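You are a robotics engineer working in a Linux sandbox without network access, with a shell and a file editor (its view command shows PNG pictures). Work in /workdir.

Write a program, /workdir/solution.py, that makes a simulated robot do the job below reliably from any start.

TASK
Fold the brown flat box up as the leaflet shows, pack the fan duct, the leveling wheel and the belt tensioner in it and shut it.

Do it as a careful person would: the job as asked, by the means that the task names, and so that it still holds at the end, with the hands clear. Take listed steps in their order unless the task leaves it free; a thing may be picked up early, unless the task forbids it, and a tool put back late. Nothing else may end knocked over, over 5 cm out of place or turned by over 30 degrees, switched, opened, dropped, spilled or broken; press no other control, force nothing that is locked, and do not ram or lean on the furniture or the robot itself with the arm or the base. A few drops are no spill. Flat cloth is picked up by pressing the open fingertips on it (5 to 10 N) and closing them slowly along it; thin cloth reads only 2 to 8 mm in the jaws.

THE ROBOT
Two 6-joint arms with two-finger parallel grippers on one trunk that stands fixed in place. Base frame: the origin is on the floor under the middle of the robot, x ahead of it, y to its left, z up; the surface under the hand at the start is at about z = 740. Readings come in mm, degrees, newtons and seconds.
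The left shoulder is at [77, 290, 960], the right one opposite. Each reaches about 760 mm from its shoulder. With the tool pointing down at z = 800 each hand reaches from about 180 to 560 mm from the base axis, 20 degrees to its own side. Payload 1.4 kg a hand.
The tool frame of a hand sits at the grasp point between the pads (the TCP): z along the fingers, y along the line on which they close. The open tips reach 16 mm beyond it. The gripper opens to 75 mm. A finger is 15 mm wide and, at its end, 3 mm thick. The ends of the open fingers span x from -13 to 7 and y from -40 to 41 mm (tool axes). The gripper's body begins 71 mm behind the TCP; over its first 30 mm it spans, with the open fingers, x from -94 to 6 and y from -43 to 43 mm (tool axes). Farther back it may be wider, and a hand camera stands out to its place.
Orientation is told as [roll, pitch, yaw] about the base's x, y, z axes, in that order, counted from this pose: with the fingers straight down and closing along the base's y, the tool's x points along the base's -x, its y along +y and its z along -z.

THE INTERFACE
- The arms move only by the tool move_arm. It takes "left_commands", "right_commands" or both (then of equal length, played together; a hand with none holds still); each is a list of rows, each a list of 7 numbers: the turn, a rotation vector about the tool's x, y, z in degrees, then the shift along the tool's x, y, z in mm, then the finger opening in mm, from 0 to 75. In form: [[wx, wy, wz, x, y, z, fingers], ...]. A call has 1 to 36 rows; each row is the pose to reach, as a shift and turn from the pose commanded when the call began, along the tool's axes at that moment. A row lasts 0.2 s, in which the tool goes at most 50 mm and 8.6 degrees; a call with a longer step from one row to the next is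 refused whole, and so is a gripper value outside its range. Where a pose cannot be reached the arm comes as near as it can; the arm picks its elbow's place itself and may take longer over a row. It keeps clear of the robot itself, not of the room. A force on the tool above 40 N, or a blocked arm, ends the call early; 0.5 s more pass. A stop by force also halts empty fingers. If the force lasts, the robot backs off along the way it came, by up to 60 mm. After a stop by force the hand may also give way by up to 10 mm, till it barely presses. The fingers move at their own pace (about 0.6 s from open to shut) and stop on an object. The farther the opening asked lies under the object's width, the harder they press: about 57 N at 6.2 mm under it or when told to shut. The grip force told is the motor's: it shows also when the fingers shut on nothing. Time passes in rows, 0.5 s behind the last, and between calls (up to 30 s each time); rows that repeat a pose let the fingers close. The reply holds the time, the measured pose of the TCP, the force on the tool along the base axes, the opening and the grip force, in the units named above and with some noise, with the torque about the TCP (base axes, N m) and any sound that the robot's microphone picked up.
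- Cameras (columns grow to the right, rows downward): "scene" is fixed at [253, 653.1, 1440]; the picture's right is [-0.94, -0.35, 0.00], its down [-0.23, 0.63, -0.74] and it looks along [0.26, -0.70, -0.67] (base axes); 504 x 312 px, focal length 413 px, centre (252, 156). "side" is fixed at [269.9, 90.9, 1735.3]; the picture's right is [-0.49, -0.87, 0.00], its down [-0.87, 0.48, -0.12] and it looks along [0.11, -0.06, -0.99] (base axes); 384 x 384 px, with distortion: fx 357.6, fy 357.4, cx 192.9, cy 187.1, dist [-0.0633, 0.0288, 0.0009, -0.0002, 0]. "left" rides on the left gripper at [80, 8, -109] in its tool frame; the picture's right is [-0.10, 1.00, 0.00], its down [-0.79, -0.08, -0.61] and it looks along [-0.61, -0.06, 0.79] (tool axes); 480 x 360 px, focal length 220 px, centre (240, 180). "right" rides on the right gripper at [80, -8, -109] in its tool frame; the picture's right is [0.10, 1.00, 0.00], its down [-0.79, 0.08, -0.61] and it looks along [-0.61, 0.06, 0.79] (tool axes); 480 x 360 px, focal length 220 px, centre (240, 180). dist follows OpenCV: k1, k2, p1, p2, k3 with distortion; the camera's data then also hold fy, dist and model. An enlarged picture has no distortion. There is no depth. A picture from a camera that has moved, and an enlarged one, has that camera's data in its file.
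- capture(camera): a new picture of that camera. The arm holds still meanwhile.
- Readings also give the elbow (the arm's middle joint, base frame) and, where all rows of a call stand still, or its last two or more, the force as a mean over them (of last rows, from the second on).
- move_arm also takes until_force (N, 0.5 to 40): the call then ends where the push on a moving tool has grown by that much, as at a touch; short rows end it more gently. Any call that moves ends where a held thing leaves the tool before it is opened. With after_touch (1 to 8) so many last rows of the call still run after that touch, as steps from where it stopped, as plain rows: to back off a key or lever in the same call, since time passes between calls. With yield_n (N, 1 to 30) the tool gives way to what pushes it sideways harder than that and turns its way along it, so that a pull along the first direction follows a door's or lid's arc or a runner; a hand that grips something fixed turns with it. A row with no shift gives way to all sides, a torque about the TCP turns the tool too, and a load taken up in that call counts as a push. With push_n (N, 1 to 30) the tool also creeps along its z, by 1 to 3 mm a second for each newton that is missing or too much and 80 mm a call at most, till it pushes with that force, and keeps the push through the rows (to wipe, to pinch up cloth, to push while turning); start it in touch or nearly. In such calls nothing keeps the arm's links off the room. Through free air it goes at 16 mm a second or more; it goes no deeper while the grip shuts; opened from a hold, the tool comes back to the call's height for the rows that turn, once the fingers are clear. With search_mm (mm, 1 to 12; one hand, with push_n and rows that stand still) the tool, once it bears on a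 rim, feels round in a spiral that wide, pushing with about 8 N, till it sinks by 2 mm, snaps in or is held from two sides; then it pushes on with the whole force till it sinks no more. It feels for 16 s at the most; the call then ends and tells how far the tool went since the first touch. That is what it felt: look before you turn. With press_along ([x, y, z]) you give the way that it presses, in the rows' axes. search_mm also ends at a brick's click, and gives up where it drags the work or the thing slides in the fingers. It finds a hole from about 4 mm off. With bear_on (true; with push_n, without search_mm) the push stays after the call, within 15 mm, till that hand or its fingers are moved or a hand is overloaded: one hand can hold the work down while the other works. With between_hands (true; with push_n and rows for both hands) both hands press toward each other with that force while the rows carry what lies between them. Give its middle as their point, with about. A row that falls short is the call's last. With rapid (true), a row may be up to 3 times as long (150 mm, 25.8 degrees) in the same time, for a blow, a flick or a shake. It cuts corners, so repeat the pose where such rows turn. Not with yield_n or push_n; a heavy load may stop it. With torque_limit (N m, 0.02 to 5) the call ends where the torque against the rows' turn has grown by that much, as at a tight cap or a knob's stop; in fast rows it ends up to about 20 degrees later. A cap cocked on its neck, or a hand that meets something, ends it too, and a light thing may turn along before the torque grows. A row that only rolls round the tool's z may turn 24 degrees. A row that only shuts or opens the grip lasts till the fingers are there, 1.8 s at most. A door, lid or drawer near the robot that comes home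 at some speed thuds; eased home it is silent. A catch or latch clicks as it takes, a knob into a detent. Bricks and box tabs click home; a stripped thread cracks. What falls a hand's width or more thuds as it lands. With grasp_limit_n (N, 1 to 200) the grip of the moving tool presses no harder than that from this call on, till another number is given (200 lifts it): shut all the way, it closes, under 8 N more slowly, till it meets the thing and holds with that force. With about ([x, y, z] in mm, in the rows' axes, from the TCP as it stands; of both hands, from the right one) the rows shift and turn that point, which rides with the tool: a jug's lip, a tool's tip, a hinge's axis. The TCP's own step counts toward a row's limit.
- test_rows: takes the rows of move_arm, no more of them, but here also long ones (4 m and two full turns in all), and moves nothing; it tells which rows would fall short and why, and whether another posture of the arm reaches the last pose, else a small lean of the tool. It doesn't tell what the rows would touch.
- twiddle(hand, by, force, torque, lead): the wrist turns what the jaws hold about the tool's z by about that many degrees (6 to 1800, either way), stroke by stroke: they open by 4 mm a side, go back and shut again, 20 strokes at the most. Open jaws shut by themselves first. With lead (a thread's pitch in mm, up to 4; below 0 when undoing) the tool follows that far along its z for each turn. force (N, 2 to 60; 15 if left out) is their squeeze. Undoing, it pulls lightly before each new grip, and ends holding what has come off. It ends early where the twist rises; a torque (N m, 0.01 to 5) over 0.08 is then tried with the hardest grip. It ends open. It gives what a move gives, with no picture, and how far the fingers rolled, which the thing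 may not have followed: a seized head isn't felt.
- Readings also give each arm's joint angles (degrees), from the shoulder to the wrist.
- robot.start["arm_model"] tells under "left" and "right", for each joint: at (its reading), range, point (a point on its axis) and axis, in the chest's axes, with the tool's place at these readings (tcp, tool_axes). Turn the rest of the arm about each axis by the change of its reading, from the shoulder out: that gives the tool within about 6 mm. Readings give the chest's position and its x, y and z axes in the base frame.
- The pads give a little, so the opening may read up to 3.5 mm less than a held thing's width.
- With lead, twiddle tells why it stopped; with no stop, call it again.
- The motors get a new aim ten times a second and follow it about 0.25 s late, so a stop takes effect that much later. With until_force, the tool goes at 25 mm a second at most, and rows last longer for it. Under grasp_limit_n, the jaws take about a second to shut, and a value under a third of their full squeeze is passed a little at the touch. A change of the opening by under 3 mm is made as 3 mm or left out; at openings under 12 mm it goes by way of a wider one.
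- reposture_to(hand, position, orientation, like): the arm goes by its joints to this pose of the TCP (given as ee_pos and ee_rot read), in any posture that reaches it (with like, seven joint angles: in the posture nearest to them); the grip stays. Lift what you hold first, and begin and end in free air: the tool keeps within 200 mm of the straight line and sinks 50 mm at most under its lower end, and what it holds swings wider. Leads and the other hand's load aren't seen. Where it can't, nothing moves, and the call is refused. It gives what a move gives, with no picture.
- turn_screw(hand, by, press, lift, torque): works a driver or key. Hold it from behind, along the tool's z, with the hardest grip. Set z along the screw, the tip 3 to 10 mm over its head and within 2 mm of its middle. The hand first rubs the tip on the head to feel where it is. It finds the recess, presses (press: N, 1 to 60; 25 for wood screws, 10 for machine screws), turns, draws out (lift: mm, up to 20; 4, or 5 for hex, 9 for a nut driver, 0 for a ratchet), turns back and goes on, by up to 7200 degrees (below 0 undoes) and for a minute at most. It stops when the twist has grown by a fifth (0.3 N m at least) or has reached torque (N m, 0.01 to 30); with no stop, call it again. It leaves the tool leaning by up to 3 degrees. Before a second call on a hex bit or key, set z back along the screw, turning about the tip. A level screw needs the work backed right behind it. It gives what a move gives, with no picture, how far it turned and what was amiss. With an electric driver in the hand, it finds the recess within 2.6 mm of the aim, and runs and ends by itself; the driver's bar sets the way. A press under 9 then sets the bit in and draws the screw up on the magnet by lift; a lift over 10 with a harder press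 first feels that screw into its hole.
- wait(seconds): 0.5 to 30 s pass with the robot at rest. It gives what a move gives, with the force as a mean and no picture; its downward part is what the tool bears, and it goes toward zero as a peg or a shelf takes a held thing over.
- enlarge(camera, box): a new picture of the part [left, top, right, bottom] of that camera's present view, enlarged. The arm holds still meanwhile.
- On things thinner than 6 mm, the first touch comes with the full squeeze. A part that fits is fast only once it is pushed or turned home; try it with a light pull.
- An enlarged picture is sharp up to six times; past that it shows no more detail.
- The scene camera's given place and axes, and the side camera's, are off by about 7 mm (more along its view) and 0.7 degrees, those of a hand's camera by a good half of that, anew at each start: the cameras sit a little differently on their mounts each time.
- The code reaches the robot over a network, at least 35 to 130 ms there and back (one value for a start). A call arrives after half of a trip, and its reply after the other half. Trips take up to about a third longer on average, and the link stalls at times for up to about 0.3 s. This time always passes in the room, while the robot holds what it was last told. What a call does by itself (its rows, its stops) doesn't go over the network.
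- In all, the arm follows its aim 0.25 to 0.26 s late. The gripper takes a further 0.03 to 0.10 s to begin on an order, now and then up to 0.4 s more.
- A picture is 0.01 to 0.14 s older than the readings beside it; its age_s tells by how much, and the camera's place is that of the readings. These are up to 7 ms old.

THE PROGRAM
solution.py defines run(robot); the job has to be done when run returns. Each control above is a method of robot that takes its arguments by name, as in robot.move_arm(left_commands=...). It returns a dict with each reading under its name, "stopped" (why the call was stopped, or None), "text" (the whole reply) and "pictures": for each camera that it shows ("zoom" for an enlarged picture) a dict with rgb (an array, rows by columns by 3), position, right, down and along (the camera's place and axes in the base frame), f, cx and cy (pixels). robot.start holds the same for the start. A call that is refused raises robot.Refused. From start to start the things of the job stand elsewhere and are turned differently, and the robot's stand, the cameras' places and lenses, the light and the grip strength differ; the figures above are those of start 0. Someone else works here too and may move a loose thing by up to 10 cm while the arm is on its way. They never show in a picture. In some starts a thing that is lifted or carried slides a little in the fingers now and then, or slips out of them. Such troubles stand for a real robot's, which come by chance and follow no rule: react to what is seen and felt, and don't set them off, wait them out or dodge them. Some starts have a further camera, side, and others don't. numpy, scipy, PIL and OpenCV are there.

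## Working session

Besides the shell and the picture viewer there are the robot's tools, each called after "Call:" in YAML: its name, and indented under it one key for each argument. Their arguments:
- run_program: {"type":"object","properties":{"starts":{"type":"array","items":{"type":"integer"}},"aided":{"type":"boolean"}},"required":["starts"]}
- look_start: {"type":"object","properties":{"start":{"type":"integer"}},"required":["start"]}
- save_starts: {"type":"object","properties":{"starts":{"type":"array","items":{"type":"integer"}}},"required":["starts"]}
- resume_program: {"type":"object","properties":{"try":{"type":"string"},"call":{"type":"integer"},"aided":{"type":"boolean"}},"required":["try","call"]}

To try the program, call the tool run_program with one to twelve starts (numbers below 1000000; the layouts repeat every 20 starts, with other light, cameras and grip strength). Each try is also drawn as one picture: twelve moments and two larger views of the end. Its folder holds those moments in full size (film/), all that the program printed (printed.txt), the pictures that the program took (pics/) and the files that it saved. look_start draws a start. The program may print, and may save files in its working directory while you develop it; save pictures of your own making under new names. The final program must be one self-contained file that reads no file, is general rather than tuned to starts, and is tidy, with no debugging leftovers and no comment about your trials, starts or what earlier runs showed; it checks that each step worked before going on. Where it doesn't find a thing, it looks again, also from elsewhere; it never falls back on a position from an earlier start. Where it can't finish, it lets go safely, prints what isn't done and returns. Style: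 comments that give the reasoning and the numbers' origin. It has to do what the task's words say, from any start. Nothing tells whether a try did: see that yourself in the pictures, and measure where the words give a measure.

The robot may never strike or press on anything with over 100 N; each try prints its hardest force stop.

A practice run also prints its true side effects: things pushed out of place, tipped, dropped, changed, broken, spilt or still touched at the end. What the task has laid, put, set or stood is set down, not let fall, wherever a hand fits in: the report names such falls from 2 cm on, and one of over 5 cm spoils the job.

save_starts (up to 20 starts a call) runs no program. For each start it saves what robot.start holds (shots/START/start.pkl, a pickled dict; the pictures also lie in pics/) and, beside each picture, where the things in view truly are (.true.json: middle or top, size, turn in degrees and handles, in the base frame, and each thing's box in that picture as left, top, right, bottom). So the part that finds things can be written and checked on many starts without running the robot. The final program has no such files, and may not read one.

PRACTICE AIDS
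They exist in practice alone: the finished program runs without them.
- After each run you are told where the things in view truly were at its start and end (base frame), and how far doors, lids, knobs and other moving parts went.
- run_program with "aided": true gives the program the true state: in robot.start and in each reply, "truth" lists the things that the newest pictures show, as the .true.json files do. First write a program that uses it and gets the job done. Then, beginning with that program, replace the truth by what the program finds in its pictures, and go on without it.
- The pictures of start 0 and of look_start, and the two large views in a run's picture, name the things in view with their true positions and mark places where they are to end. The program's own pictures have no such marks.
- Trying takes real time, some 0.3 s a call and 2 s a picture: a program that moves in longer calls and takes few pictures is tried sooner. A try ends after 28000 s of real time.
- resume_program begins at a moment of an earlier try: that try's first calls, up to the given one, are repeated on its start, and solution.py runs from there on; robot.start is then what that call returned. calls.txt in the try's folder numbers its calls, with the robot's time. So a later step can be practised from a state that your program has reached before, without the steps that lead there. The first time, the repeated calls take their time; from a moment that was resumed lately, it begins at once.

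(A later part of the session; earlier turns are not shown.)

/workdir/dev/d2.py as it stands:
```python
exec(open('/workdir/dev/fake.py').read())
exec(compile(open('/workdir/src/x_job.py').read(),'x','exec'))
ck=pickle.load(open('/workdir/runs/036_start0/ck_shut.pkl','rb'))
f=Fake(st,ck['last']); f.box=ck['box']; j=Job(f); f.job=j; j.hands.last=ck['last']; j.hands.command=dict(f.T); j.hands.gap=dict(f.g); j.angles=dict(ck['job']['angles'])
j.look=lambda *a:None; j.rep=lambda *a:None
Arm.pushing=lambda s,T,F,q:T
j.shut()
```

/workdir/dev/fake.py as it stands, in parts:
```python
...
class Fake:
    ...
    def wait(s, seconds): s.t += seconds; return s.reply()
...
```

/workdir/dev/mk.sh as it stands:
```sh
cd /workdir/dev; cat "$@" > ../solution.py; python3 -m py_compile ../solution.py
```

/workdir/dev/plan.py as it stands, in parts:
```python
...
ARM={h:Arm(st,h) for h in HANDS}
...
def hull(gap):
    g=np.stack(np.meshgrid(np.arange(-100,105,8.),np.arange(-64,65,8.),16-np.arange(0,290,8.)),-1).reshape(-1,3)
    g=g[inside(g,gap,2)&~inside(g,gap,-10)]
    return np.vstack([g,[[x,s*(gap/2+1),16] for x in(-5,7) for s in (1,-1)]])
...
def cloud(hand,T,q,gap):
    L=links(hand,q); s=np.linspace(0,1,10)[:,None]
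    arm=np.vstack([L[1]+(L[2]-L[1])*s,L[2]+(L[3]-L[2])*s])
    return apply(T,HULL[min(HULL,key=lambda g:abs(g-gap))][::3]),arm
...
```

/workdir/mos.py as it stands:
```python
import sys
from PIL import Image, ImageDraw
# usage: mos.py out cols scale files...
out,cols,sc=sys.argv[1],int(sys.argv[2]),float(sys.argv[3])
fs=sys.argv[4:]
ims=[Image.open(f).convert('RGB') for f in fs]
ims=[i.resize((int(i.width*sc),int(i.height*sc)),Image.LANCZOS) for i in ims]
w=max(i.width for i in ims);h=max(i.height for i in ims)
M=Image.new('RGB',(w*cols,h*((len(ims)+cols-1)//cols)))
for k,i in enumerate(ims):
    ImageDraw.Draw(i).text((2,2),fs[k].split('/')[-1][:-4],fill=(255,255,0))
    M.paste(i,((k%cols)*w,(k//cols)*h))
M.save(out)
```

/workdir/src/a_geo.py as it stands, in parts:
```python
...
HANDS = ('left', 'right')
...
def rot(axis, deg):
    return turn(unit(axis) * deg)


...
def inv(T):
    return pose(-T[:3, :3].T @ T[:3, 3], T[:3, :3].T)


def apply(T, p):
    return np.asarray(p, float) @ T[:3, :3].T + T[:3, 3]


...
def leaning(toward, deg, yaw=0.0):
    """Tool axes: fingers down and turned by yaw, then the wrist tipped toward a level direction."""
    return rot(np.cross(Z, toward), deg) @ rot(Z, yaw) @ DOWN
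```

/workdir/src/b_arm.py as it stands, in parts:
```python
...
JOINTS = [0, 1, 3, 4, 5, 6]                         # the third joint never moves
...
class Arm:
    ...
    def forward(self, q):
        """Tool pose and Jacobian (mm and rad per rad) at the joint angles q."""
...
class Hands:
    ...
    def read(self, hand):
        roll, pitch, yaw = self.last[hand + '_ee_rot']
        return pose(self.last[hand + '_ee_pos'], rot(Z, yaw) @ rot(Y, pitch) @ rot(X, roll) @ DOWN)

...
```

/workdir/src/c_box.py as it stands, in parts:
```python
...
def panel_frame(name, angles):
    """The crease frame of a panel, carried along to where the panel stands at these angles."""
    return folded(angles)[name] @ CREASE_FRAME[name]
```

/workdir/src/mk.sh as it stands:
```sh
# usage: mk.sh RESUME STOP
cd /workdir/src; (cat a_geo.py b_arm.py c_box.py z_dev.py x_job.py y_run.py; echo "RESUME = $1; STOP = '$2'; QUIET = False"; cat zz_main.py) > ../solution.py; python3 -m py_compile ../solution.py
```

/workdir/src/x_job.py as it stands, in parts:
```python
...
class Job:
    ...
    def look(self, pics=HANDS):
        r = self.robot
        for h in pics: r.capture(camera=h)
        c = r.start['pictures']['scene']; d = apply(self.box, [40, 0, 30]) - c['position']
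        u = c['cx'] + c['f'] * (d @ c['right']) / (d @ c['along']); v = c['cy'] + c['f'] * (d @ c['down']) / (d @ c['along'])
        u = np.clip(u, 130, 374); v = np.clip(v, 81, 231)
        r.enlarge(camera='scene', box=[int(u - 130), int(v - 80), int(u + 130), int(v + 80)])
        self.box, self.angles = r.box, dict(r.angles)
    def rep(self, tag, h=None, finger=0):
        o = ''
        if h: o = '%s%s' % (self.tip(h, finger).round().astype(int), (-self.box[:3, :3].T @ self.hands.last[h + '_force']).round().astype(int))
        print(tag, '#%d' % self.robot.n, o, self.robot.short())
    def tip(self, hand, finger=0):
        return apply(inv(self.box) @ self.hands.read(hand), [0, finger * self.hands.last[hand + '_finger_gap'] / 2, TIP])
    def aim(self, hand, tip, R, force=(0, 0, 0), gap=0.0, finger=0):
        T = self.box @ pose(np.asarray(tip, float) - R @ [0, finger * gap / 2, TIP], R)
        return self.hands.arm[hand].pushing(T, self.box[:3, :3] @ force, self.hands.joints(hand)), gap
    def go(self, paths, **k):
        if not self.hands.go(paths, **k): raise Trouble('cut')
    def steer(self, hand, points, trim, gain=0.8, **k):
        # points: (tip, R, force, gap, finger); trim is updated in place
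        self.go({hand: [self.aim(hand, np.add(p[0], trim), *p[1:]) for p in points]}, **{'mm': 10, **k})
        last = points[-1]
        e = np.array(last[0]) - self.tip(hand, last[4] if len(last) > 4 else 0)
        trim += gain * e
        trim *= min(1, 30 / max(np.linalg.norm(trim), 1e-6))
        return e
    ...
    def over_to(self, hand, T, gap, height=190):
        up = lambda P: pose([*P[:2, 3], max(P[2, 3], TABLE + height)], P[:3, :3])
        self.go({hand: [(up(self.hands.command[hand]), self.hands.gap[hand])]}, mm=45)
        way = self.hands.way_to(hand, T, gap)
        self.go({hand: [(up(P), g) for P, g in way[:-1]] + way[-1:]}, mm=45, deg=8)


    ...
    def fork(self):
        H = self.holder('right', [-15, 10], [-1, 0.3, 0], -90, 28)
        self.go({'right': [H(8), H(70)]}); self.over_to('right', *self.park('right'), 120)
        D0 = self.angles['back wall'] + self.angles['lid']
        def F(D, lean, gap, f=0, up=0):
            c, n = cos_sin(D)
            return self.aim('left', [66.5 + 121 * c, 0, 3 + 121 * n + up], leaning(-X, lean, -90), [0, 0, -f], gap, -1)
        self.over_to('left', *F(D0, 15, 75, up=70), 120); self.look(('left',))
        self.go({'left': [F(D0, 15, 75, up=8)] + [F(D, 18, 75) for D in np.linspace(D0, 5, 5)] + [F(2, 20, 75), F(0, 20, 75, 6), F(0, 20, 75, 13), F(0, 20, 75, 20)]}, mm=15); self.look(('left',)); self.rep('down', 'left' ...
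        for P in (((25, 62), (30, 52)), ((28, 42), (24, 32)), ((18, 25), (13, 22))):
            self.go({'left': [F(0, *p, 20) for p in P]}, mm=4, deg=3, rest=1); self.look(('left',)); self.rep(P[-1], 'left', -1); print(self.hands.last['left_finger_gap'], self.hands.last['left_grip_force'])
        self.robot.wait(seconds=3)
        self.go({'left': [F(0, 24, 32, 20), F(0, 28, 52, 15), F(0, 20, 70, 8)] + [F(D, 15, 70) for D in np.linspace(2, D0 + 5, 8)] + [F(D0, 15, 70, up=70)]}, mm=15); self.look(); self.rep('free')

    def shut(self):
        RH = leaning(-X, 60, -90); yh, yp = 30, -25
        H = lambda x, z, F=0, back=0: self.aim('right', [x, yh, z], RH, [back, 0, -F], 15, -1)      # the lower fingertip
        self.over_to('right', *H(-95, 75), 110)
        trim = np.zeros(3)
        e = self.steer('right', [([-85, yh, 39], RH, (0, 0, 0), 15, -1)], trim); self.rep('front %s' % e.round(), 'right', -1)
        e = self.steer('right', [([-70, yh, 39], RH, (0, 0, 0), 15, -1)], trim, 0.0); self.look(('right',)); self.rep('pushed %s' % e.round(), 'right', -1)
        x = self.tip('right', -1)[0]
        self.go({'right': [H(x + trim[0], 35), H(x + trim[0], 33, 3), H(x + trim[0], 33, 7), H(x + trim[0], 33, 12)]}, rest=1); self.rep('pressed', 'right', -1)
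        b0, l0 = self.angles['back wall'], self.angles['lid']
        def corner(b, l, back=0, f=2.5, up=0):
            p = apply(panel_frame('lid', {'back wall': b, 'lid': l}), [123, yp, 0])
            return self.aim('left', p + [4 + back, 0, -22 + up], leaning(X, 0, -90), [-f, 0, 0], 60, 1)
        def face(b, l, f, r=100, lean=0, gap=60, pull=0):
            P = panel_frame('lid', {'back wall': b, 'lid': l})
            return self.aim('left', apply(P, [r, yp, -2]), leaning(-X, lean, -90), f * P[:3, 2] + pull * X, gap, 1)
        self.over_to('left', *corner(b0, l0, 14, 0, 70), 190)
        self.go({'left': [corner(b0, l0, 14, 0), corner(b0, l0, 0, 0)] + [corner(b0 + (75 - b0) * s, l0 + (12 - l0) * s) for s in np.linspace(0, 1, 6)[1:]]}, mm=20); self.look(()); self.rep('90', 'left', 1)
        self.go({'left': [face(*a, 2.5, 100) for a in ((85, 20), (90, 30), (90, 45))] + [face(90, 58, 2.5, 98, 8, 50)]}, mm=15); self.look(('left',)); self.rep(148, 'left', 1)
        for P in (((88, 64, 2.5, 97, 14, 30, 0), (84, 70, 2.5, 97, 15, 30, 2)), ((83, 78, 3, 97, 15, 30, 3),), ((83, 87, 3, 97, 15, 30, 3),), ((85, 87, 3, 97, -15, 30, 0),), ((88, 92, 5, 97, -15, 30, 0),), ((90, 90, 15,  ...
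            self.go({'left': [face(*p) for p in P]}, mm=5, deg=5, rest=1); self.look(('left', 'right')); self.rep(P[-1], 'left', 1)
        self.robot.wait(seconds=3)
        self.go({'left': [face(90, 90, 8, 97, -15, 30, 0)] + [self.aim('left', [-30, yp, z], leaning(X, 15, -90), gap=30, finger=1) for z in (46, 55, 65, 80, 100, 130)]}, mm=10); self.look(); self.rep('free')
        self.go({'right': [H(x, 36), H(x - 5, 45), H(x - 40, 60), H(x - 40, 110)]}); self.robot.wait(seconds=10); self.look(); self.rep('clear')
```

Call:
resume_program:
  try: "036_start0"
  call: 240
  aided: true

```text
start 0: the program ran to its end; ended at 377 s after 15 calls; force stops 1, the hardest at 40 N; side effects: spares box lid is still touched; spares box flap is still touched; picture: runs/038_start0/film.png
truly, at the start (base frame, mm): brown flat box middle [347.0, 92.0, 741.0], turned -83.0 degrees; fan duct middle [334.0, -163.0, 753.0], turned -74.0 degrees; brown flat box inside top [349.0, 92.0, 743.0], turned -83.0 degrees; leveling wheel middle [412.0, -148.0, 753.0], turned -80.0 degrees; belt tensioner middle [491.0, -134.0, 753.0], turned -88.0 degrees; spares tray middle [412.0, -148.0, 744.0], turned -80.0 degrees; brown flat box left side middle [335.0, 195.0, 741.0], turned to 0.0 degrees (shut 90.0, open 0.0); brown flat box front wall middle [260.0, 82.0, 741.0], turned to -0.0 degrees (shut 90.0, open 0.0); brown flat box left front ear middle [245.0, 184.0, 741.0], turned to -0.0 degrees (shut 90.0, open 0.0); brown flat box wall top middle [235.0, 79.0, 741.0], turned to -0.0 degrees (shut 90.0, open 0.0); brown flat box inner wall middle [211.0, 76.0, 741.0], turned to 0.0 degrees (shut 90.0, open 0.0); brown flat box left back ear middle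 [422.0, 205.0, 741.0], turned to 0.0 degrees (shut 90.0, open 0.0); brown flat box back wall middle [435.0, 103.0, 741.0], turned to -0.0 degrees (shut 90.0, open 0.0); brown flat box right side middle [360.0, -10.0, 741.0], turned to 0.0 degrees (shut 90.0, open 0.0); brown flat box right front ear middle [270.0, -21.0, 741.0], turned to -0.0 degrees (shut 90.0, open 0.0); brown flat box right back ear middle [447.0, 1.0, 741.0], turned to 0.0 degrees (shut 90.0, open 0.0)
truly, at the end (base frame, mm): brown flat box middle [380.0, 153.0, 741.0], turned 18.0 degrees; fan duct middle [334.0, -163.0, 753.0], turned -74.0 degrees; brown flat box inside top [379.0, 155.0, 743.0], turned 18.0 degrees; leveling wheel middle [412.0, -148.0, 753.0], turned -80.0 degrees; belt tensioner middle [491.0, -134.0, 753.0], turned -88.0 degrees; brown flat box lid flap middle [393.0, 111.0, 830.0], turned to 104.8 degrees (shut 90.0, open 0.0); brown flat box front wall middle [400.0, 90.0, 763.0], turned to 89.3 degrees (shut 90.0, open 0.0); brown flat box inner wall middle [398.0, 97.0, 764.0], turned to 94.1 degrees (shut 90.0, open 0.0); brown flat box wall top middle [399.0, 93.0, 785.0], turned to 84.9 degrees (shut 90.0, open 0.0); brown flat box lid middle [376.0, 166.0, 816.0], turned to 59.2 degrees (shut 90.0, open 0.0); brown flat box right lid wing middle [452.0, 180.0, 803.0], turned to 89.2 degrees (shut 90.0, open 0.0); brown flat box left side middle [302.0, 128.0, 763.0], turned to 88.8 degrees (shut 90.0, open 0.0); brown flat box right side middle [457.0, 178.0, 763.0], turned to 90.9 degrees (shut 90.0, open 0.0); brown flat box left lid wing middle [306.0, 132.0, 803.0], turned to 91.2 degrees (shut 90.0, open 0.0); brown flat box right back ear middle [414.0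, 231.0, 763.0], turned to 90.0 degrees (shut 90.0, open 0.0); brown flat box back wall middle [359.0, 217.0, 763.0], turned to 90.6 degrees (shut 90.0, open 0.0)
truly, parts that move: brown flat box left side turns from 90 (shut) to 0 (open) degrees: 0 at the start, 0 to 88.8 on the way, 88.8 at the end; brown flat box front wall turns from 90 (shut) to 0 (open) degrees: -0 at the start, -0 to 89.3 on the way, 89.3 at the end; brown flat box left front ear turns from 90 (shut) to 0 (open) degrees: -0 at the start, -0 to 89.6 on the way, 89.6 at the end; brown flat box wall top turns from 90 (shut) to 0 (open) degrees: -0 at the start, -0 to 84.9 on the way, 84.9 at the end; brown flat box inner wall turns from 90 (shut) to 0 (open) degrees: 0 at the start, 0 to 94.1 on the way, 94.1 at the end; brown flat box left back ear turns from 90 (shut) to 0 (open) degrees: 0 at the start, 0 to 82.2 on the way, 82.2 at the end; brown flat box back wall turns from 90 (shut) to 0 (open) degrees: -0 at the start, -0 to 90.6 on the way, 90.6 at the end; brown flat box right side turns from 90 (shut) to 0 (open) degrees: 0 at the start, 0 to 90.9 on the way, 90.9 at the end
== shut call 240 t 357.9
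front [-0.  2. -2.] #243 [-85  28  41][ 0 -1 -1] box 380 150 109 t0 LF 96 LW 91 RW 89
pushed [-0.  0. -1.] #246 [-75  29  40][ 1  0 -1] box 379 154 108 t0 LF 96 LW 91 RW 89
pressed #247 [-75  30  34][  1  -2 -10] box 379 155 108 t0 LF 96 LW 91 RW 89
90 #251 [ 81 -25 145][-2 -2  0] box 379 155 108 t2 BW 78 LID 7 LF 96 LW 91 RW 89
148 #254 [-19 -23  98][-5 -4 -2] box 379 155 108 t0 BW 91 LID 56 LF 96 LW 91 RW 89
  move cut short: stopped in row 4 (right hand): the force on the tool passed its limit at 40 N (the readings are from after the stop); the commanded pose is now the measured one
TROUBLE cut box 380 153 108 t0 BW 91 LID 59 LF 105 LW 91 RW 89
```

```bash
cd /workdir/runs/038_start0; python3 - <<'EOF'
import pickle
L=pickle.load(open('log.pkl','rb'))
print(L[-1]['reply']['text'][:1300])
EOF
ls film; python3 ../../mos.py ../../v/a.png 2 1.2 $(ls film/*.png | tail -3) $(ls pics/*left.png | tail -1)
```

```text
time_s: 376.7
left_ee_pos: [414.2, 122.5, 847.6]
left_ee_rot: [10.3, 0.1, 18.0]
left_force: [3.8, -1.4, 0.8]
left_ft_torque: [0.07, -0.01, -0.01]
left_finger_gap: 30.3
left_grip_force: 0.0
left_joint angles: [25.4, 46.7, 0.0, 70.0, 70.5, 97.4, 43.9]
left_elbow: [252.1, 209.0, 1140.9]
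right_ee_pos: [377.7, 56.5, 767.6]
right_ee_rot: [57.8, 1.2, 17.1]
right_force: [0.9, 0.1, 0.0]
right_ft_torque: [0.06, 0.07, -0.01]
right_finger_gap: 14.1
right_grip_force: 0.1
right_joint angles: [30.3, 60.9, 0.0, 83.3, 16.9, 34.2, 24.0]
right_elbow: [276.0, -174.0, 1088.8]
left joints allow a turn about the tool's z of: [170.0, -70.0]
chest position: [0.1, 0.1, 960.0]
chest axes: [[1.0, 0.0, 0.0], [0.0, 1.0, 0.0], [0.0, 0.0, 1.0]]
stops so far: 1, the hardest at 40 N
stopped in row 4 (right hand): the force on the tool passed its limit at 40 N (the readings are from after the stop); the commanded pose is now the measured one
00_358s.png
01_358s.png
02_358s.png
03_358s.png
04_358s.png
05_358s.png
06_377s.png
07_377s.png
08_377s.png
09_377s.png
10_377s.png
11_377s.png
```

View /workdir/v/a.png

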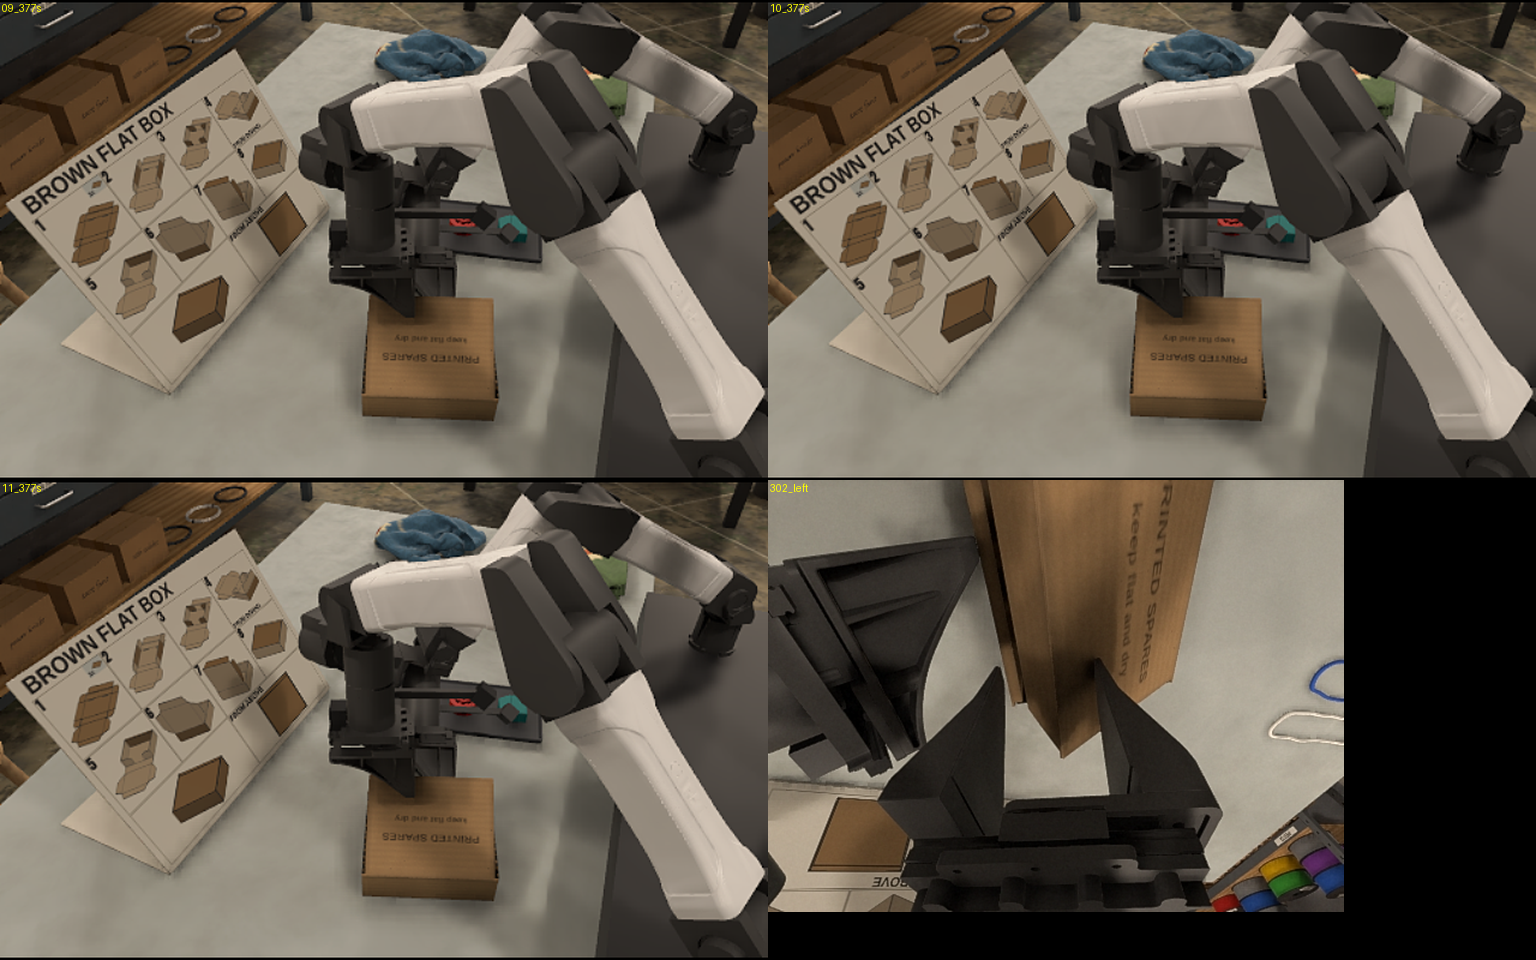

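```bash
cd /workdir/dev; cat > q.py <<'EOF'
exec(open('/workdir/dev/plan.py').read())
L=pickle.load(open('/workdir/runs/038_start0/log.pkl','rb'))
for e in L[-9:]:
    r=e['reply']
    if 'right_ee_pos' in r:
        C={}
        for h in HANDS:
            q=np.array(r[h+'_joint angles'])[JOINTS]; T=ARM[h].forward(q)[0]; C[h]=(apply(T,hull(r[h+'_finger_gap'])),cloud(h,T,q,0)[1],T)
        d=cdist(C['left'][0],C['right'][0]); i,k=np.unravel_index(d.argmin(),d.shape)
        print(e['n'],r['time_s'],'hull',d.min(),apply(inv(C['left'][2]),C['left'][0][i]),apply(inv(C['right'][2]),C['right'][0][k]),'arms',cdist(C['left'][0],C['right'][1]).min(),cdist(C['left'][1],C['right'][1]).min(), r['right_force'],r['left_force'],r['right_ee_pos'], 'low',C['right'][0][:,2].min())
print(np.array(L[-1]['kw']['left_commands']).round(1))
EOF
python3 q.py
```

```text
247 366.7 hull 251.30501597345963 [  4. -56. -48.] [-5.   8.5 16. ] arms 368.3557250961616 444.6333620721613 [-1.7, -1.1, 10.3] [0.0, -0.6, -0.3] [376.6, 63.6, 788.5] low 772.8388403111501
248 367.5 hull 265.0032621458702 [  4. -40.   8.] [-5.   8.5 16. ] arms 370.2698557456661 456.15203854030193 [-1.2, -0.8, 11.7] [-1.3, -0.5, -2.9] [376.7, 63.3, 788.3] low 772.8982127935269
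249 369.3 hull 252.288791871188 [  4. -32.  16.] [-5.   8.4 16. ] arms 378.7197095428892 478.780007289467 [-1.3, -1.1, 12.4] [-2.6, -1.2, 0.2] [376.7, 63.3, 788.3] low 773.2896111874105
250 372.9 hull 135.5485798495646 [  4. -32.  16.] [-44.  16. -16.] arms 236.51023552287617 364.5784289767911 [-1.4, -1.6, 12.3] [-2.6, 1.0, 0.1] [376.8, 62.4, 788.3] low 773.2547043494458
252 375.4 hull 32.90328436396181 [  7.  -26.1  16. ] [-44.  16. -16.] arms 142.47523026842205 239.32310604962564 [-0.9, 0.4, 11.9] [-4.8, 3.2, 1.9] [376.8, 62.5, 787.4] low 772.1249159200413
255 376.7 hull 58.845973850236064 [  7.  -16.2  16. ] [-44.  24. -32.] arms 144.02381318667216 242.81326014570604 [0.9, 0.1, 0.0] [3.8, -1.4, 0.8] [377.7, 56.5, 767.6] low 751.8914850262232
[[-2.  -0.  -0.  -0.   2.2  2.8 43.3]
 [-4.  -0.  -0.1 -0.1  4.3  5.6 36.7]
 [-6.  -0.  -0.1 -0.1  6.5  8.5 30. ]
 [-7.1  0.2 -0.   0.3 10.4 10.1 30. ]
 [-8.2  0.4  0.1  0.7 14.3 11.8 30. ]
 [-9.3  0.6  0.2  1.1 18.3 13.4 30. ]
 [-9.3  0.6  0.2  1.1 18.3 13.4 30. ]]
```

```bash
cd /workdir/src; python3 - <<'EOF'
s=open('x_job.py').read()
i=s.index("        for P in (((25, 62)"); k=s.index("        self.go({'left': [F(0, 24, 32, 20)")
s=s[:i]+'''        for P in (((25, 62), (30, 52), (28, 42), (24, 32), (18, 25), (13, 22)), ((8, 22),), ((2, 22),)):
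            self.go({'left': [F(0, *p, 20) for p in P]}, mm=4, deg=3, rest=1); self.look(()); self.rep(P[-1], 'left', -1)
        self.robot.wait(seconds=7)
'''+s[k:]
i=s.index("    def shut(self)")
s=s[:i]+'''    def shut(self):
        RH = leaning(-X, 55, -90); yh, yp = 25, -15
        H = lambda x, z, F=0, g=15: self.aim('right', [x, yh, z], RH, [0, 0, -F], g, -1)      # the lower fingertip
        self.over_to('right', *H(-95, 75, 0, 26), 110)
        trim = np.zeros(3)
        e = self.steer('right', [([-88, yh, 36], RH, (0, 0, 0), 26, -1)], trim); self.rep('front %s' % e.round(), 'right', -1)
        e = self.steer('right', [([-68, yh, 36], RH, (0, 0, 0), 26, -1)], trim, 0.0); self.look(()); self.rep('pushed %s' % e.round(), 'right', -1)
        x = self.tip('right', -1)[0] + trim[0]
        self.go({'right': [H(x, 42, 0, 26), H(x, 42), H(x, 42), H(x, 36), H(x, 34, 3), H(x, 34, 6), H(x, 34, 10)]}, rest=1); self.rep('pressed', 'right', -1)
        b0, l0 = self.angles['back wall'], self.angles['lid']
        R = leaning(X, 8, -90)
        def corner(b, l, back=0, f=2.5, up=0):
            p = apply(panel_frame('lid', {'back wall': b, 'lid': l}), [123, yp, 0])
            return self.aim('left', p + [7 + back, 0, -22 + up], R, [-f, 0, 0])
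        def face(b, l, f, r=100, shear=0):
            P = panel_frame('lid', {'back wall': b, 'lid': l})
            return self.aim('left', apply(P, [r, yp, -2]), R, f * P[:3, 2] + shear * X)
        self.over_to('left', *corner(b0, l0, 18, 0, 60), 190)
        self.go({'left': [corner(b0, l0, 18, 0), corner(b0, l0, 0, 0)] + [corner(b0 + (75 - b0) * s, l0 + (12 - l0) * s) for s in np.linspace(0, 1, 6)[1:]]}, mm=20); self.look(()); self.rep('90', 'left'); self.rep('', 'right', -1)
        self.go({'left': [face(*a, 2.5, 105) for a in ((85, 20), (90, 30), (90, 45), (90, 58))], 'right': [H(x, 34, 10), H(x, 34, 10), H(x, 34, 7), H(x, 34, 4)]}, mm=15); self.look(('right',)); self.rep(150, 'left'); self.rep('', 'right', -1)
        x0, _, z0 = self.tip('left')
        for z, f, sh in ((68, 3, 0), (58, 4, 0), (47, 6, 0), (46, 14, 0), (46, 16, -5)):
            self.go({'left': [self.aim('left', [x0, yp, z], R, [sh, 0, -f])]}, mm=5, rest=1); self.look(('right',)); self.rep(z, 'left')
        self.robot.wait(seconds=3)
        self.go({'left': [self.aim('left', [x0, yp, z], R) for z in (46, 55, 65, 80, 100, 130)]}, mm=10); self.look(); self.rep('free')
        self.go({'right': [H(x, 38), H(x - 5, 45), H(x - 40, 60), H(x - 40, 110)]}); self.robot.wait(seconds=10); self.look(); self.rep('clear')
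'''
open('x_job.py','w').write(s)
EOF
sh mk.sh "('035_start0','fork')" end
```

```text
(no output)
```

Call:
resume_program:
  try: "035_start0"
  call: 216
  aided: true

```text
start 0: the program ran to its end; ended at 412 s after 60 calls; force stops 0; side effects: none; picture: runs/039_start0/film.png
truly, at the start (base frame, mm): brown flat box middle [347.0, 92.0, 741.0], turned -83.0 degrees; fan duct middle [334.0, -163.0, 753.0], turned -74.0 degrees; brown flat box inside top [349.0, 92.0, 743.0], turned -83.0 degrees; leveling wheel middle [412.0, -148.0, 753.0], turned -80.0 degrees; belt tensioner middle [491.0, -134.0, 753.0], turned -88.0 degrees; spares tray middle [412.0, -148.0, 744.0], turned -80.0 degrees; brown flat box left side middle [335.0, 195.0, 741.0], turned to 0.0 degrees (shut 90.0, open 0.0); brown flat box front wall middle [260.0, 82.0, 741.0], turned to -0.0 degrees (shut 90.0, open 0.0); brown flat box left front ear middle [245.0, 184.0, 741.0], turned to -0.0 degrees (shut 90.0, open 0.0); brown flat box wall top middle [235.0, 79.0, 741.0], turned to -0.0 degrees (shut 90.0, open 0.0); brown flat box inner wall middle [211.0, 76.0, 741.0], turned to 0.0 degrees (shut 90.0, open 0.0); brown flat box left back ear middle [422.0, 205.0, 741.0], turned to 0.0 degrees (shut 90.0, open 0.0); brown flat box back wall middle [435.0, 103.0, 741.0], turned to -0.0 degrees (shut 90.0, open 0.0); brown flat box right side middle [360.0, -10.0, 741.0], turned to 0.0 degrees (shut 90.0, open 0.0); brown flat box right front ear middle [270.0, -21.0, 741.0], turned to -0.0 degrees (shut 90.0, open 0.0); brown flat box right back ear middle [447.0, 1.0, 741.0], turned to 0.0 degrees (shut 90.0, open 0.0)
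truly, at the end (base frame, mm): brown flat box middle [378.0, 154.0, 741.0], turned 20.0 degrees; fan duct middle [334.0, -163.0, 753.0], turned -74.0 degrees; brown flat box inside top [378.0, 155.0, 743.0], turned 20.0 degrees; leveling wheel middle [412.0, -148.0, 753.0], turned -80.0 degrees; belt tensioner middle [491.0, -134.0, 753.0], turned -88.0 degrees; brown flat box lid flap middle [363.0, 195.0, 885.0], turned to 102.7 degrees (shut 90.0, open 0.0); brown flat box wall top middle [401.0, 94.0, 785.0], turned to 85.0 degrees (shut 90.0, open 0.0); brown flat box lid middle [352.0, 225.0, 834.0], turned to 55.0 degrees (shut 90.0, open 0.0); brown flat box front wall middle [402.0, 91.0, 763.0], turned to 89.3 degrees (shut 90.0, open 0.0); brown flat box right lid wing middle [430.0, 237.0, 832.0], turned to 89.2 degrees (shut 90.0, open 0.0); brown flat box inner wall middle [399.0, 98.0, 764.0], turned to 94.0 degrees (shut 90.0, open 0.0); brown flat box left lid wing middle [286.0, 183.0, 832.0], turned to 90.9 degrees (shut 90.0, open 0.0); brown flat box right front ear middle [451.0, 113.0, 763.0], turned to 89.6 degrees (shut 90.0, open 0.0); brown flat box right side middle [455.0, 182.0, 763.0], turned to 90.8 degrees (shut 90.0, open 0.0); brown flat box right back ear middle [409.0, 234.0, 763.0], turned to 87.5 degrees (shut 90.0, open 0.0); brown flat box left side middle [302.0, 125.0, 763.0], turned to 89.6 degrees (shut 90.0, open 0.0)
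truly, parts that move: brown flat box left side turns from 90 (shut) to 0 (open) degrees: 0 at the start, 0 to 89.6 on the way, 89.6 at the end; brown flat box front wall turns from 90 (shut) to 0 (open) degrees: -0 at the start, -0 to 89.4 on the way, 89.3 at the end; brown flat box left front ear turns from 90 (shut) to 0 (open) degrees: -0 at the start, -0 to 89.6 on the way, 89.6 at the end; brown flat box wall top turns from 90 (shut) to 0 (open) degrees: -0 at the start, -0 to 85 on the way, 85 at the end; brown flat box inner wall turns from 90 (shut) to 0 (open) degrees: 0 at the start, 0 to 94.1 on the way, 94 at the end; brown flat box left back ear turns from 90 (shut) to 0 (open) degrees: 0 at the start, 0 to 88.6 on the way, 88.6 at the end; brown flat box back wall turns from 90 (shut) to 0 (open) degrees: -0 at the start, -0 to 90.6 on the way, 51.3 at the end; brown flat box right side turns from 90 (shut) to 0 (open) degrees: 0 at the start, 0 to 90.9 on the way, 90.8 at the end
== fork call 216 t 332.7
down #226 [175   0   0][ -2   2 -19] box 377 159 109 t30 BW 30 LF 65 LW 91 RW 89
(13, 22) #228 [188   0   1][  1   1 -17] box 378 158 109 t30 BW 30 LF 163 LW 91 RW 89
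(8, 22) #230 [188   0   0][  0   1 -17] box 378 158 109 t30 BW 30 LF 169 LW 91 RW 89
(2, 22) #232 [189   0   1][  1   2 -19] box 378 158 109 t30 BW 30 LF 172 LW 91 RW 89
free #237  box 381 150 110 t0 BW 30 LF 103 LW 91 RW 89
== shut call 237 t 363.0
front [ 2.  2. -1.] #240 [-90  23  37][1 1 0] box 381 150 110 t0 LF 103 LW 91 RW 89
pushed [-0.  1. -1.] #242 [-68  24  37][ 0 -1  0] box 381 150 110 t0 LF 103 LW 91 RW 89
pressed #243 [-66  24  36][  1   0 -12] box 379 154 110 t0 LF 103 LW 91 RW 89
90 #247 [ 83 -15 146][-2 -1 -1] box 379 153 110 t1 BW 79 LID 7 LF 103 LW 91 RW 89
 #247 [-69  24  35][  0  -1 -10] box 379 153 110 t1 BW 79 LID 7 LF 103 LW 91 RW 89
150 #250 [-22 -13 101][ 0  0 -2] box 379 153 110 t0 BW 91 LID 57 LF 103 LW 91 RW 89
 #250 [-67  24  38][ 0  5 -3] box 379 153 110 t0 BW 91 LID 57 LF 103 LW 91 RW 89
68 #253 [-23 -15  67][ 0  1 -2] box 379 153 110 t0 BW 90 LID 76 LF 103 LW 91 RW 89
58 #256 [-22 -14  55][ 0 -1 -2] box 379 153 110 t0 BW 90 LID 85 LF 103 LW 91 RW 89
47 #259 [-21 -14  41][ 1  1 -3] box 379 153 110 t0 BW 90 LID 94 LF 103 LW 91 RW 89
46 #262 [-22 -14  39][  2   1 -12] box 379 154 110 t0 BW 90 LID 94 LF 103 LW 91 RW 89
46 #265 [-25 -13  39][ -2  -1 -13] box 379 154 110 t0 BW 91 LID 93 LF 105 LW 91 RW 89
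free #270  box 379 153 110 t0 BW 77 LID 62 LF 103 LW 91 RW 89
  (on after: stopped in row 3 (right hand): the held  )
clear #276  box 378 154 110 t0 LID 55 LF 103 LW 91 RW 89
== end call 276 t 401.1
```

```bash
cd /workdir/src; python3 - <<'EOF'
s=open('x_job.py').read()
i=s.index("        self.go({'left': [face(*a, 2.5, 105) for a in ((85, 20)")
s=s[:i]+'''        def flank(b, l, lean=60, beyond=12, F=(0.5, 0, -2.5)):
            R = leaning(X, lean, -90)
            p = apply(panel_frame('lid', {'back wall': b, 'lid': l}), [123, yp, 0]) + 3 * Z
            return self.aim('left', p + beyond * rot(Y, 10) @ R[:, 2] + 2.3 * Z, R, F)
        def face(b, l, f, r=100, lean=8, shear=0):
            P = panel_frame('lid', {'back wall': b, 'lid': l})
            return self.aim('left', apply(P, [r, yp, -2]), leaning(X, lean, -90), f * P[:3, 2] + shear * X)
        self.go({'left': [face(85, 20, 2.5, 105, 15), face(90, 30, 2.5, 105, 28), face(90, 45, 2.5, 105, 42), face(90, 58, 2.5, 110, 55)], 'right': [H(x, 34, 10), H(x, 34, 10), H(x, 34, 9), H(x, 34, 7)]}, mm=15); self.look(()); self.rep(150, 'left'); self.rep('', 'right', -1)
        for P in ((86, 66), (82, 76), (82, 83), (82, 91)):
            self.go({'left': [flank(*P)]}, mm=5, rest=1); self.look(('right',)); self.rep(P, 'left')
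        for P in ((86, 88, 3, 105, 50), (90, 89, 3, 105, 45), (90, 91, 4, 105, 45), (90, 94, 10, 105, 45, -3), (90, 94, 20, 105, 45, -6)):
            self.go({'left': [face(*P)]}, mm=3, rest=2); self.look(()); self.rep(P, 'left')
        self.robot.wait(seconds=3)
        self.go({'left': [face(90, 94, 10, 105, 45)] + [face(90, l, 0, 105, 45) for l in (92, 88, 84, 80, 72)]}, mm=4); self.look(); self.rep('free')
'''
open('x_job.py','w').write(s)
EOF
cd ../dev; python3 d2.py | cut -c1-140 | tail -13;  cd ../src; sh mk.sh "('036_start0','shut')" end
```

```text
    7 shut:329 over_to:230               rows  7 apart 272 margin 18 reach 333-361 
    8 shut:330                           rows 14 apart 187 margin 30 reach 308-362 l:lid l:lid_flap
    9 shut:338                           rows 10 apart  75 margin 31 reach 287-438 
   10 shut:340                           rows  6 apart  52 margin 34 reach 282-286 
   11 shut:340                           rows  4 apart  45 margin 34 reach 281-281 
   12 shut:340                           rows  5 apart  35 margin 34 reach 281-281 
   13 shut:340                           rows  5 apart  27 margin 34 reach 281-282 
   14 shut:342                           rows 11 apart  29 margin 35 reach 283-291 
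   15 shut:342                           rows  6 apart  38 margin 43 reach 293-300 
   16 shut:342                           rows  4 apart  37 margin 47 reach 300-300 
   17 shut:342                           rows  4 apart  37 margin 47 reach 299-300 
   18 shut:342                           rows  3 apart  37 margin 47 reach 299-299 
   19 shut:344                           rows 12 apart  37 margin 46 reach 299-302 
```

Call:
resume_program:
  try: "036_start0"
  call: 240
  aided: true

```text
start 0: the program ran to its end; ended at 405 s after 39 calls; force stops 0; side effects: spares box front is still touched; spares box roll is still touched; spares box inner is still touched; spares box flap is still touched; picture: runs/040_start0/film.png
truly, at the start (base frame, mm): brown flat box middle [347.0, 92.0, 741.0], turned -83.0 degrees; fan duct middle [334.0, -163.0, 753.0], turned -74.0 degrees; brown flat box inside top [349.0, 92.0, 743.0], turned -83.0 degrees; leveling wheel middle [412.0, -148.0, 753.0], turned -80.0 degrees; belt tensioner middle [491.0, -134.0, 753.0], turned -88.0 degrees; spares tray middle [412.0, -148.0, 744.0], turned -80.0 degrees; brown flat box left side middle [335.0, 195.0, 741.0], turned to 0.0 degrees (shut 90.0, open 0.0); brown flat box front wall middle [260.0, 82.0, 741.0], turned to -0.0 degrees (shut 90.0, open 0.0); brown flat box left front ear middle [245.0, 184.0, 741.0], turned to -0.0 degrees (shut 90.0, open 0.0); brown flat box wall top middle [235.0, 79.0, 741.0], turned to -0.0 degrees (shut 90.0, open 0.0); brown flat box inner wall middle [211.0, 76.0, 741.0], turned to 0.0 degrees (shut 90.0, open 0.0); brown flat box left back ear middle [422.0, 205.0, 741.0], turned to 0.0 degrees (shut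 90.0, open 0.0); brown flat box back wall middle [435.0, 103.0, 741.0], turned to -0.0 degrees (shut 90.0, open 0.0); brown flat box right side middle [360.0, -10.0, 741.0], turned to 0.0 degrees (shut 90.0, open 0.0); brown flat box right front ear middle [270.0, -21.0, 741.0], turned to -0.0 degrees (shut 90.0, open 0.0); brown flat box right back ear middle [447.0, 1.0, 741.0], turned to 0.0 degrees (shut 90.0, open 0.0)
truly, at the end (base frame, mm): brown flat box middle [372.0, 158.0, 753.0], turned 21.0 degrees; fan duct middle [334.0, -163.0, 753.0], turned -74.0 degrees; brown flat box inside top [371.0, 159.0, 755.0], turned 21.0 degrees; leveling wheel middle [412.0, -148.0, 753.0], turned -80.0 degrees; belt tensioner middle [491.0, -134.0, 753.0], turned -88.0 degrees; brown flat box wall top middle [397.0, 93.0, 785.0], turned to 85.0 degrees (shut 90.0, open 0.0); brown flat box lid flap middle [394.0, 102.0, 794.0], turned to 96.5 degrees (shut 90.0, open 0.0); brown flat box front wall middle [397.0, 93.0, 763.0], turned to 89.4 degrees (shut 90.0, open 0.0); brown flat box lid middle [372.0, 158.0, 809.0], turned to 82.5 degrees (shut 90.0, open 0.0); brown flat box inner wall middle [395.0, 100.0, 765.0], turned to 94.0 degrees (shut 90.0, open 0.0); brown flat box right lid wing middle [445.0, 183.0, 793.0], turned to 89.2 degrees (shut 90.0, open 0.0); brown flat box right side middle [449.0, 184.0, 774.0], turned to 90.8 degrees (shut 90.0, open 0.0); brown flat box left lid wing middle [301.0, 126.0, 793.0], turned to 89.8 degrees (shut 90.0, open 0.0); brown flat box left side middle [297.0, 125.0, 774.0], turned to 89.0 degrees (shut 90.0, open 0.0); brown flat box back wall middle [348.0, 217.0, 786.0], turned to 85.8 degrees (shut 90.0, open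 0.0); brown flat box right back ear middle [403.0, 234.0, 784.0], turned to 89.3 degrees (shut 90.0, open 0.0)
truly, parts that move: brown flat box left side turns from 90 (shut) to 0 (open) degrees: 0 at the start, 0 to 89 on the way, 89 at the end; brown flat box front wall turns from 90 (shut) to 0 (open) degrees: -0 at the start, -0 to 89.4 on the way, 89.4 at the end; brown flat box left front ear turns from 90 (shut) to 0 (open) degrees: -0 at the start, -0 to 89.6 on the way, 89.6 at the end; brown flat box wall top turns from 90 (shut) to 0 (open) degrees: -0 at the start, -0 to 85 on the way, 85 at the end; brown flat box inner wall turns from 90 (shut) to 0 (open) degrees: 0 at the start, 0 to 94.1 on the way, 94 at the end; brown flat box left back ear turns from 90 (shut) to 0 (open) degrees: 0 at the start, 0 to 82.1 on the way, 82.1 at the end; brown flat box back wall turns from 90 (shut) to 0 (open) degrees: -0 at the start, -0 to 90.6 on the way, 85.8 at the end; brown flat box right side turns from 90 (shut) to 0 (open) degrees: 0 at the start, 0 to 90.9 on the way, 90.8 at the end
== shut call 240 t 357.9
front [ 1.  1. -1.] #243 [-89  24  37][ 0 -3 -1] box 380 150 109 t0 LF 96 LW 91 RW 89
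pushed [-0.  1. -1.] #245 [-68  24  37][ 1 -2 -1] box 380 150 109 t0 LF 96 LW 91 RW 89
pressed #246 [-65  25  35][  1  -5 -12] box 378 154 109 t0 LF 96 LW 91 RW 89
90 #250 [ 83 -15 147][-2  3  0] box 378 153 109 t1 BW 79 LID 7 LF 96 LW 91 RW 89
 #250 [-70  24  35][  0   0 -11] box 378 153 109 t1 BW 79 LID 7 LF 96 LW 91 RW 89
150 #252 [-23 -12 100][-1  0 -2] box 378 153 109 t2 BW 91 LID 59 LF 96 LW 91 RW 89
 #252 [-69  25  36][ 0 -2 -7] box 378 153 109 t2 BW 91 LID 59 LF 96 LW 91 RW 89
(86, 66) #255 [-44 -15  95][-1  3 -2] box 378 153 109 t3 BW 91 LID 66 LF 96 LW 91 RW 89
(82, 76) #258 [-47 -15  86][-1 -1 -3] box 378 153 109 t3 BW 91 LID 71 LF 97 LW 91 RW 89
(82, 83) #261 [-55 -13  85][-2 -2 -6] box 379 153 109 t8 BW 91 LID 71 LF 99 LW 91 RW 89
(82, 91) #264 [-59 -15  63][-1 -1 -4] box 379 152 109 t10 BW 91 LID 83 LF 110 LW 91 RW 89
(86, 88, 3, 105, 50) #266 [-40 -15  57][ 2  0 -1] box 377 154 110 t9 BW 87 LID 91 LF 103 LW 91 RW 89
(90, 89, 3, 105, 45) #268 [-41 -14  55][-1 -1 -4] box 377 154 110 t9 BW 87 LID 91 LF 103 LW 91 RW 89
(90, 91, 4, 105, 45) #270 [-41 -14  54][-2  0 -7] box 377 154 110 t9 BW 87 LID 92 LF 103 LW 91 RW 89
(90, 94, 10, 105, 45, -3) #272 [-43 -13  51][ -3   0 -13] box 377 154 110 t9 BW 87 LID 92 LF 103 LW 91 RW 89
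(90, 94, 20, 105, 45, -6) #274 [-42 -13  48][ -4   3 -21] box 377 153 110 t8 BW 87 LID 92 LF 103 LW 91 RW 89
free #279  box 372 158 111 t10 BW 86 LID 82 LF 96 LW 90 RW 89
== end call 279 t 404.9
```

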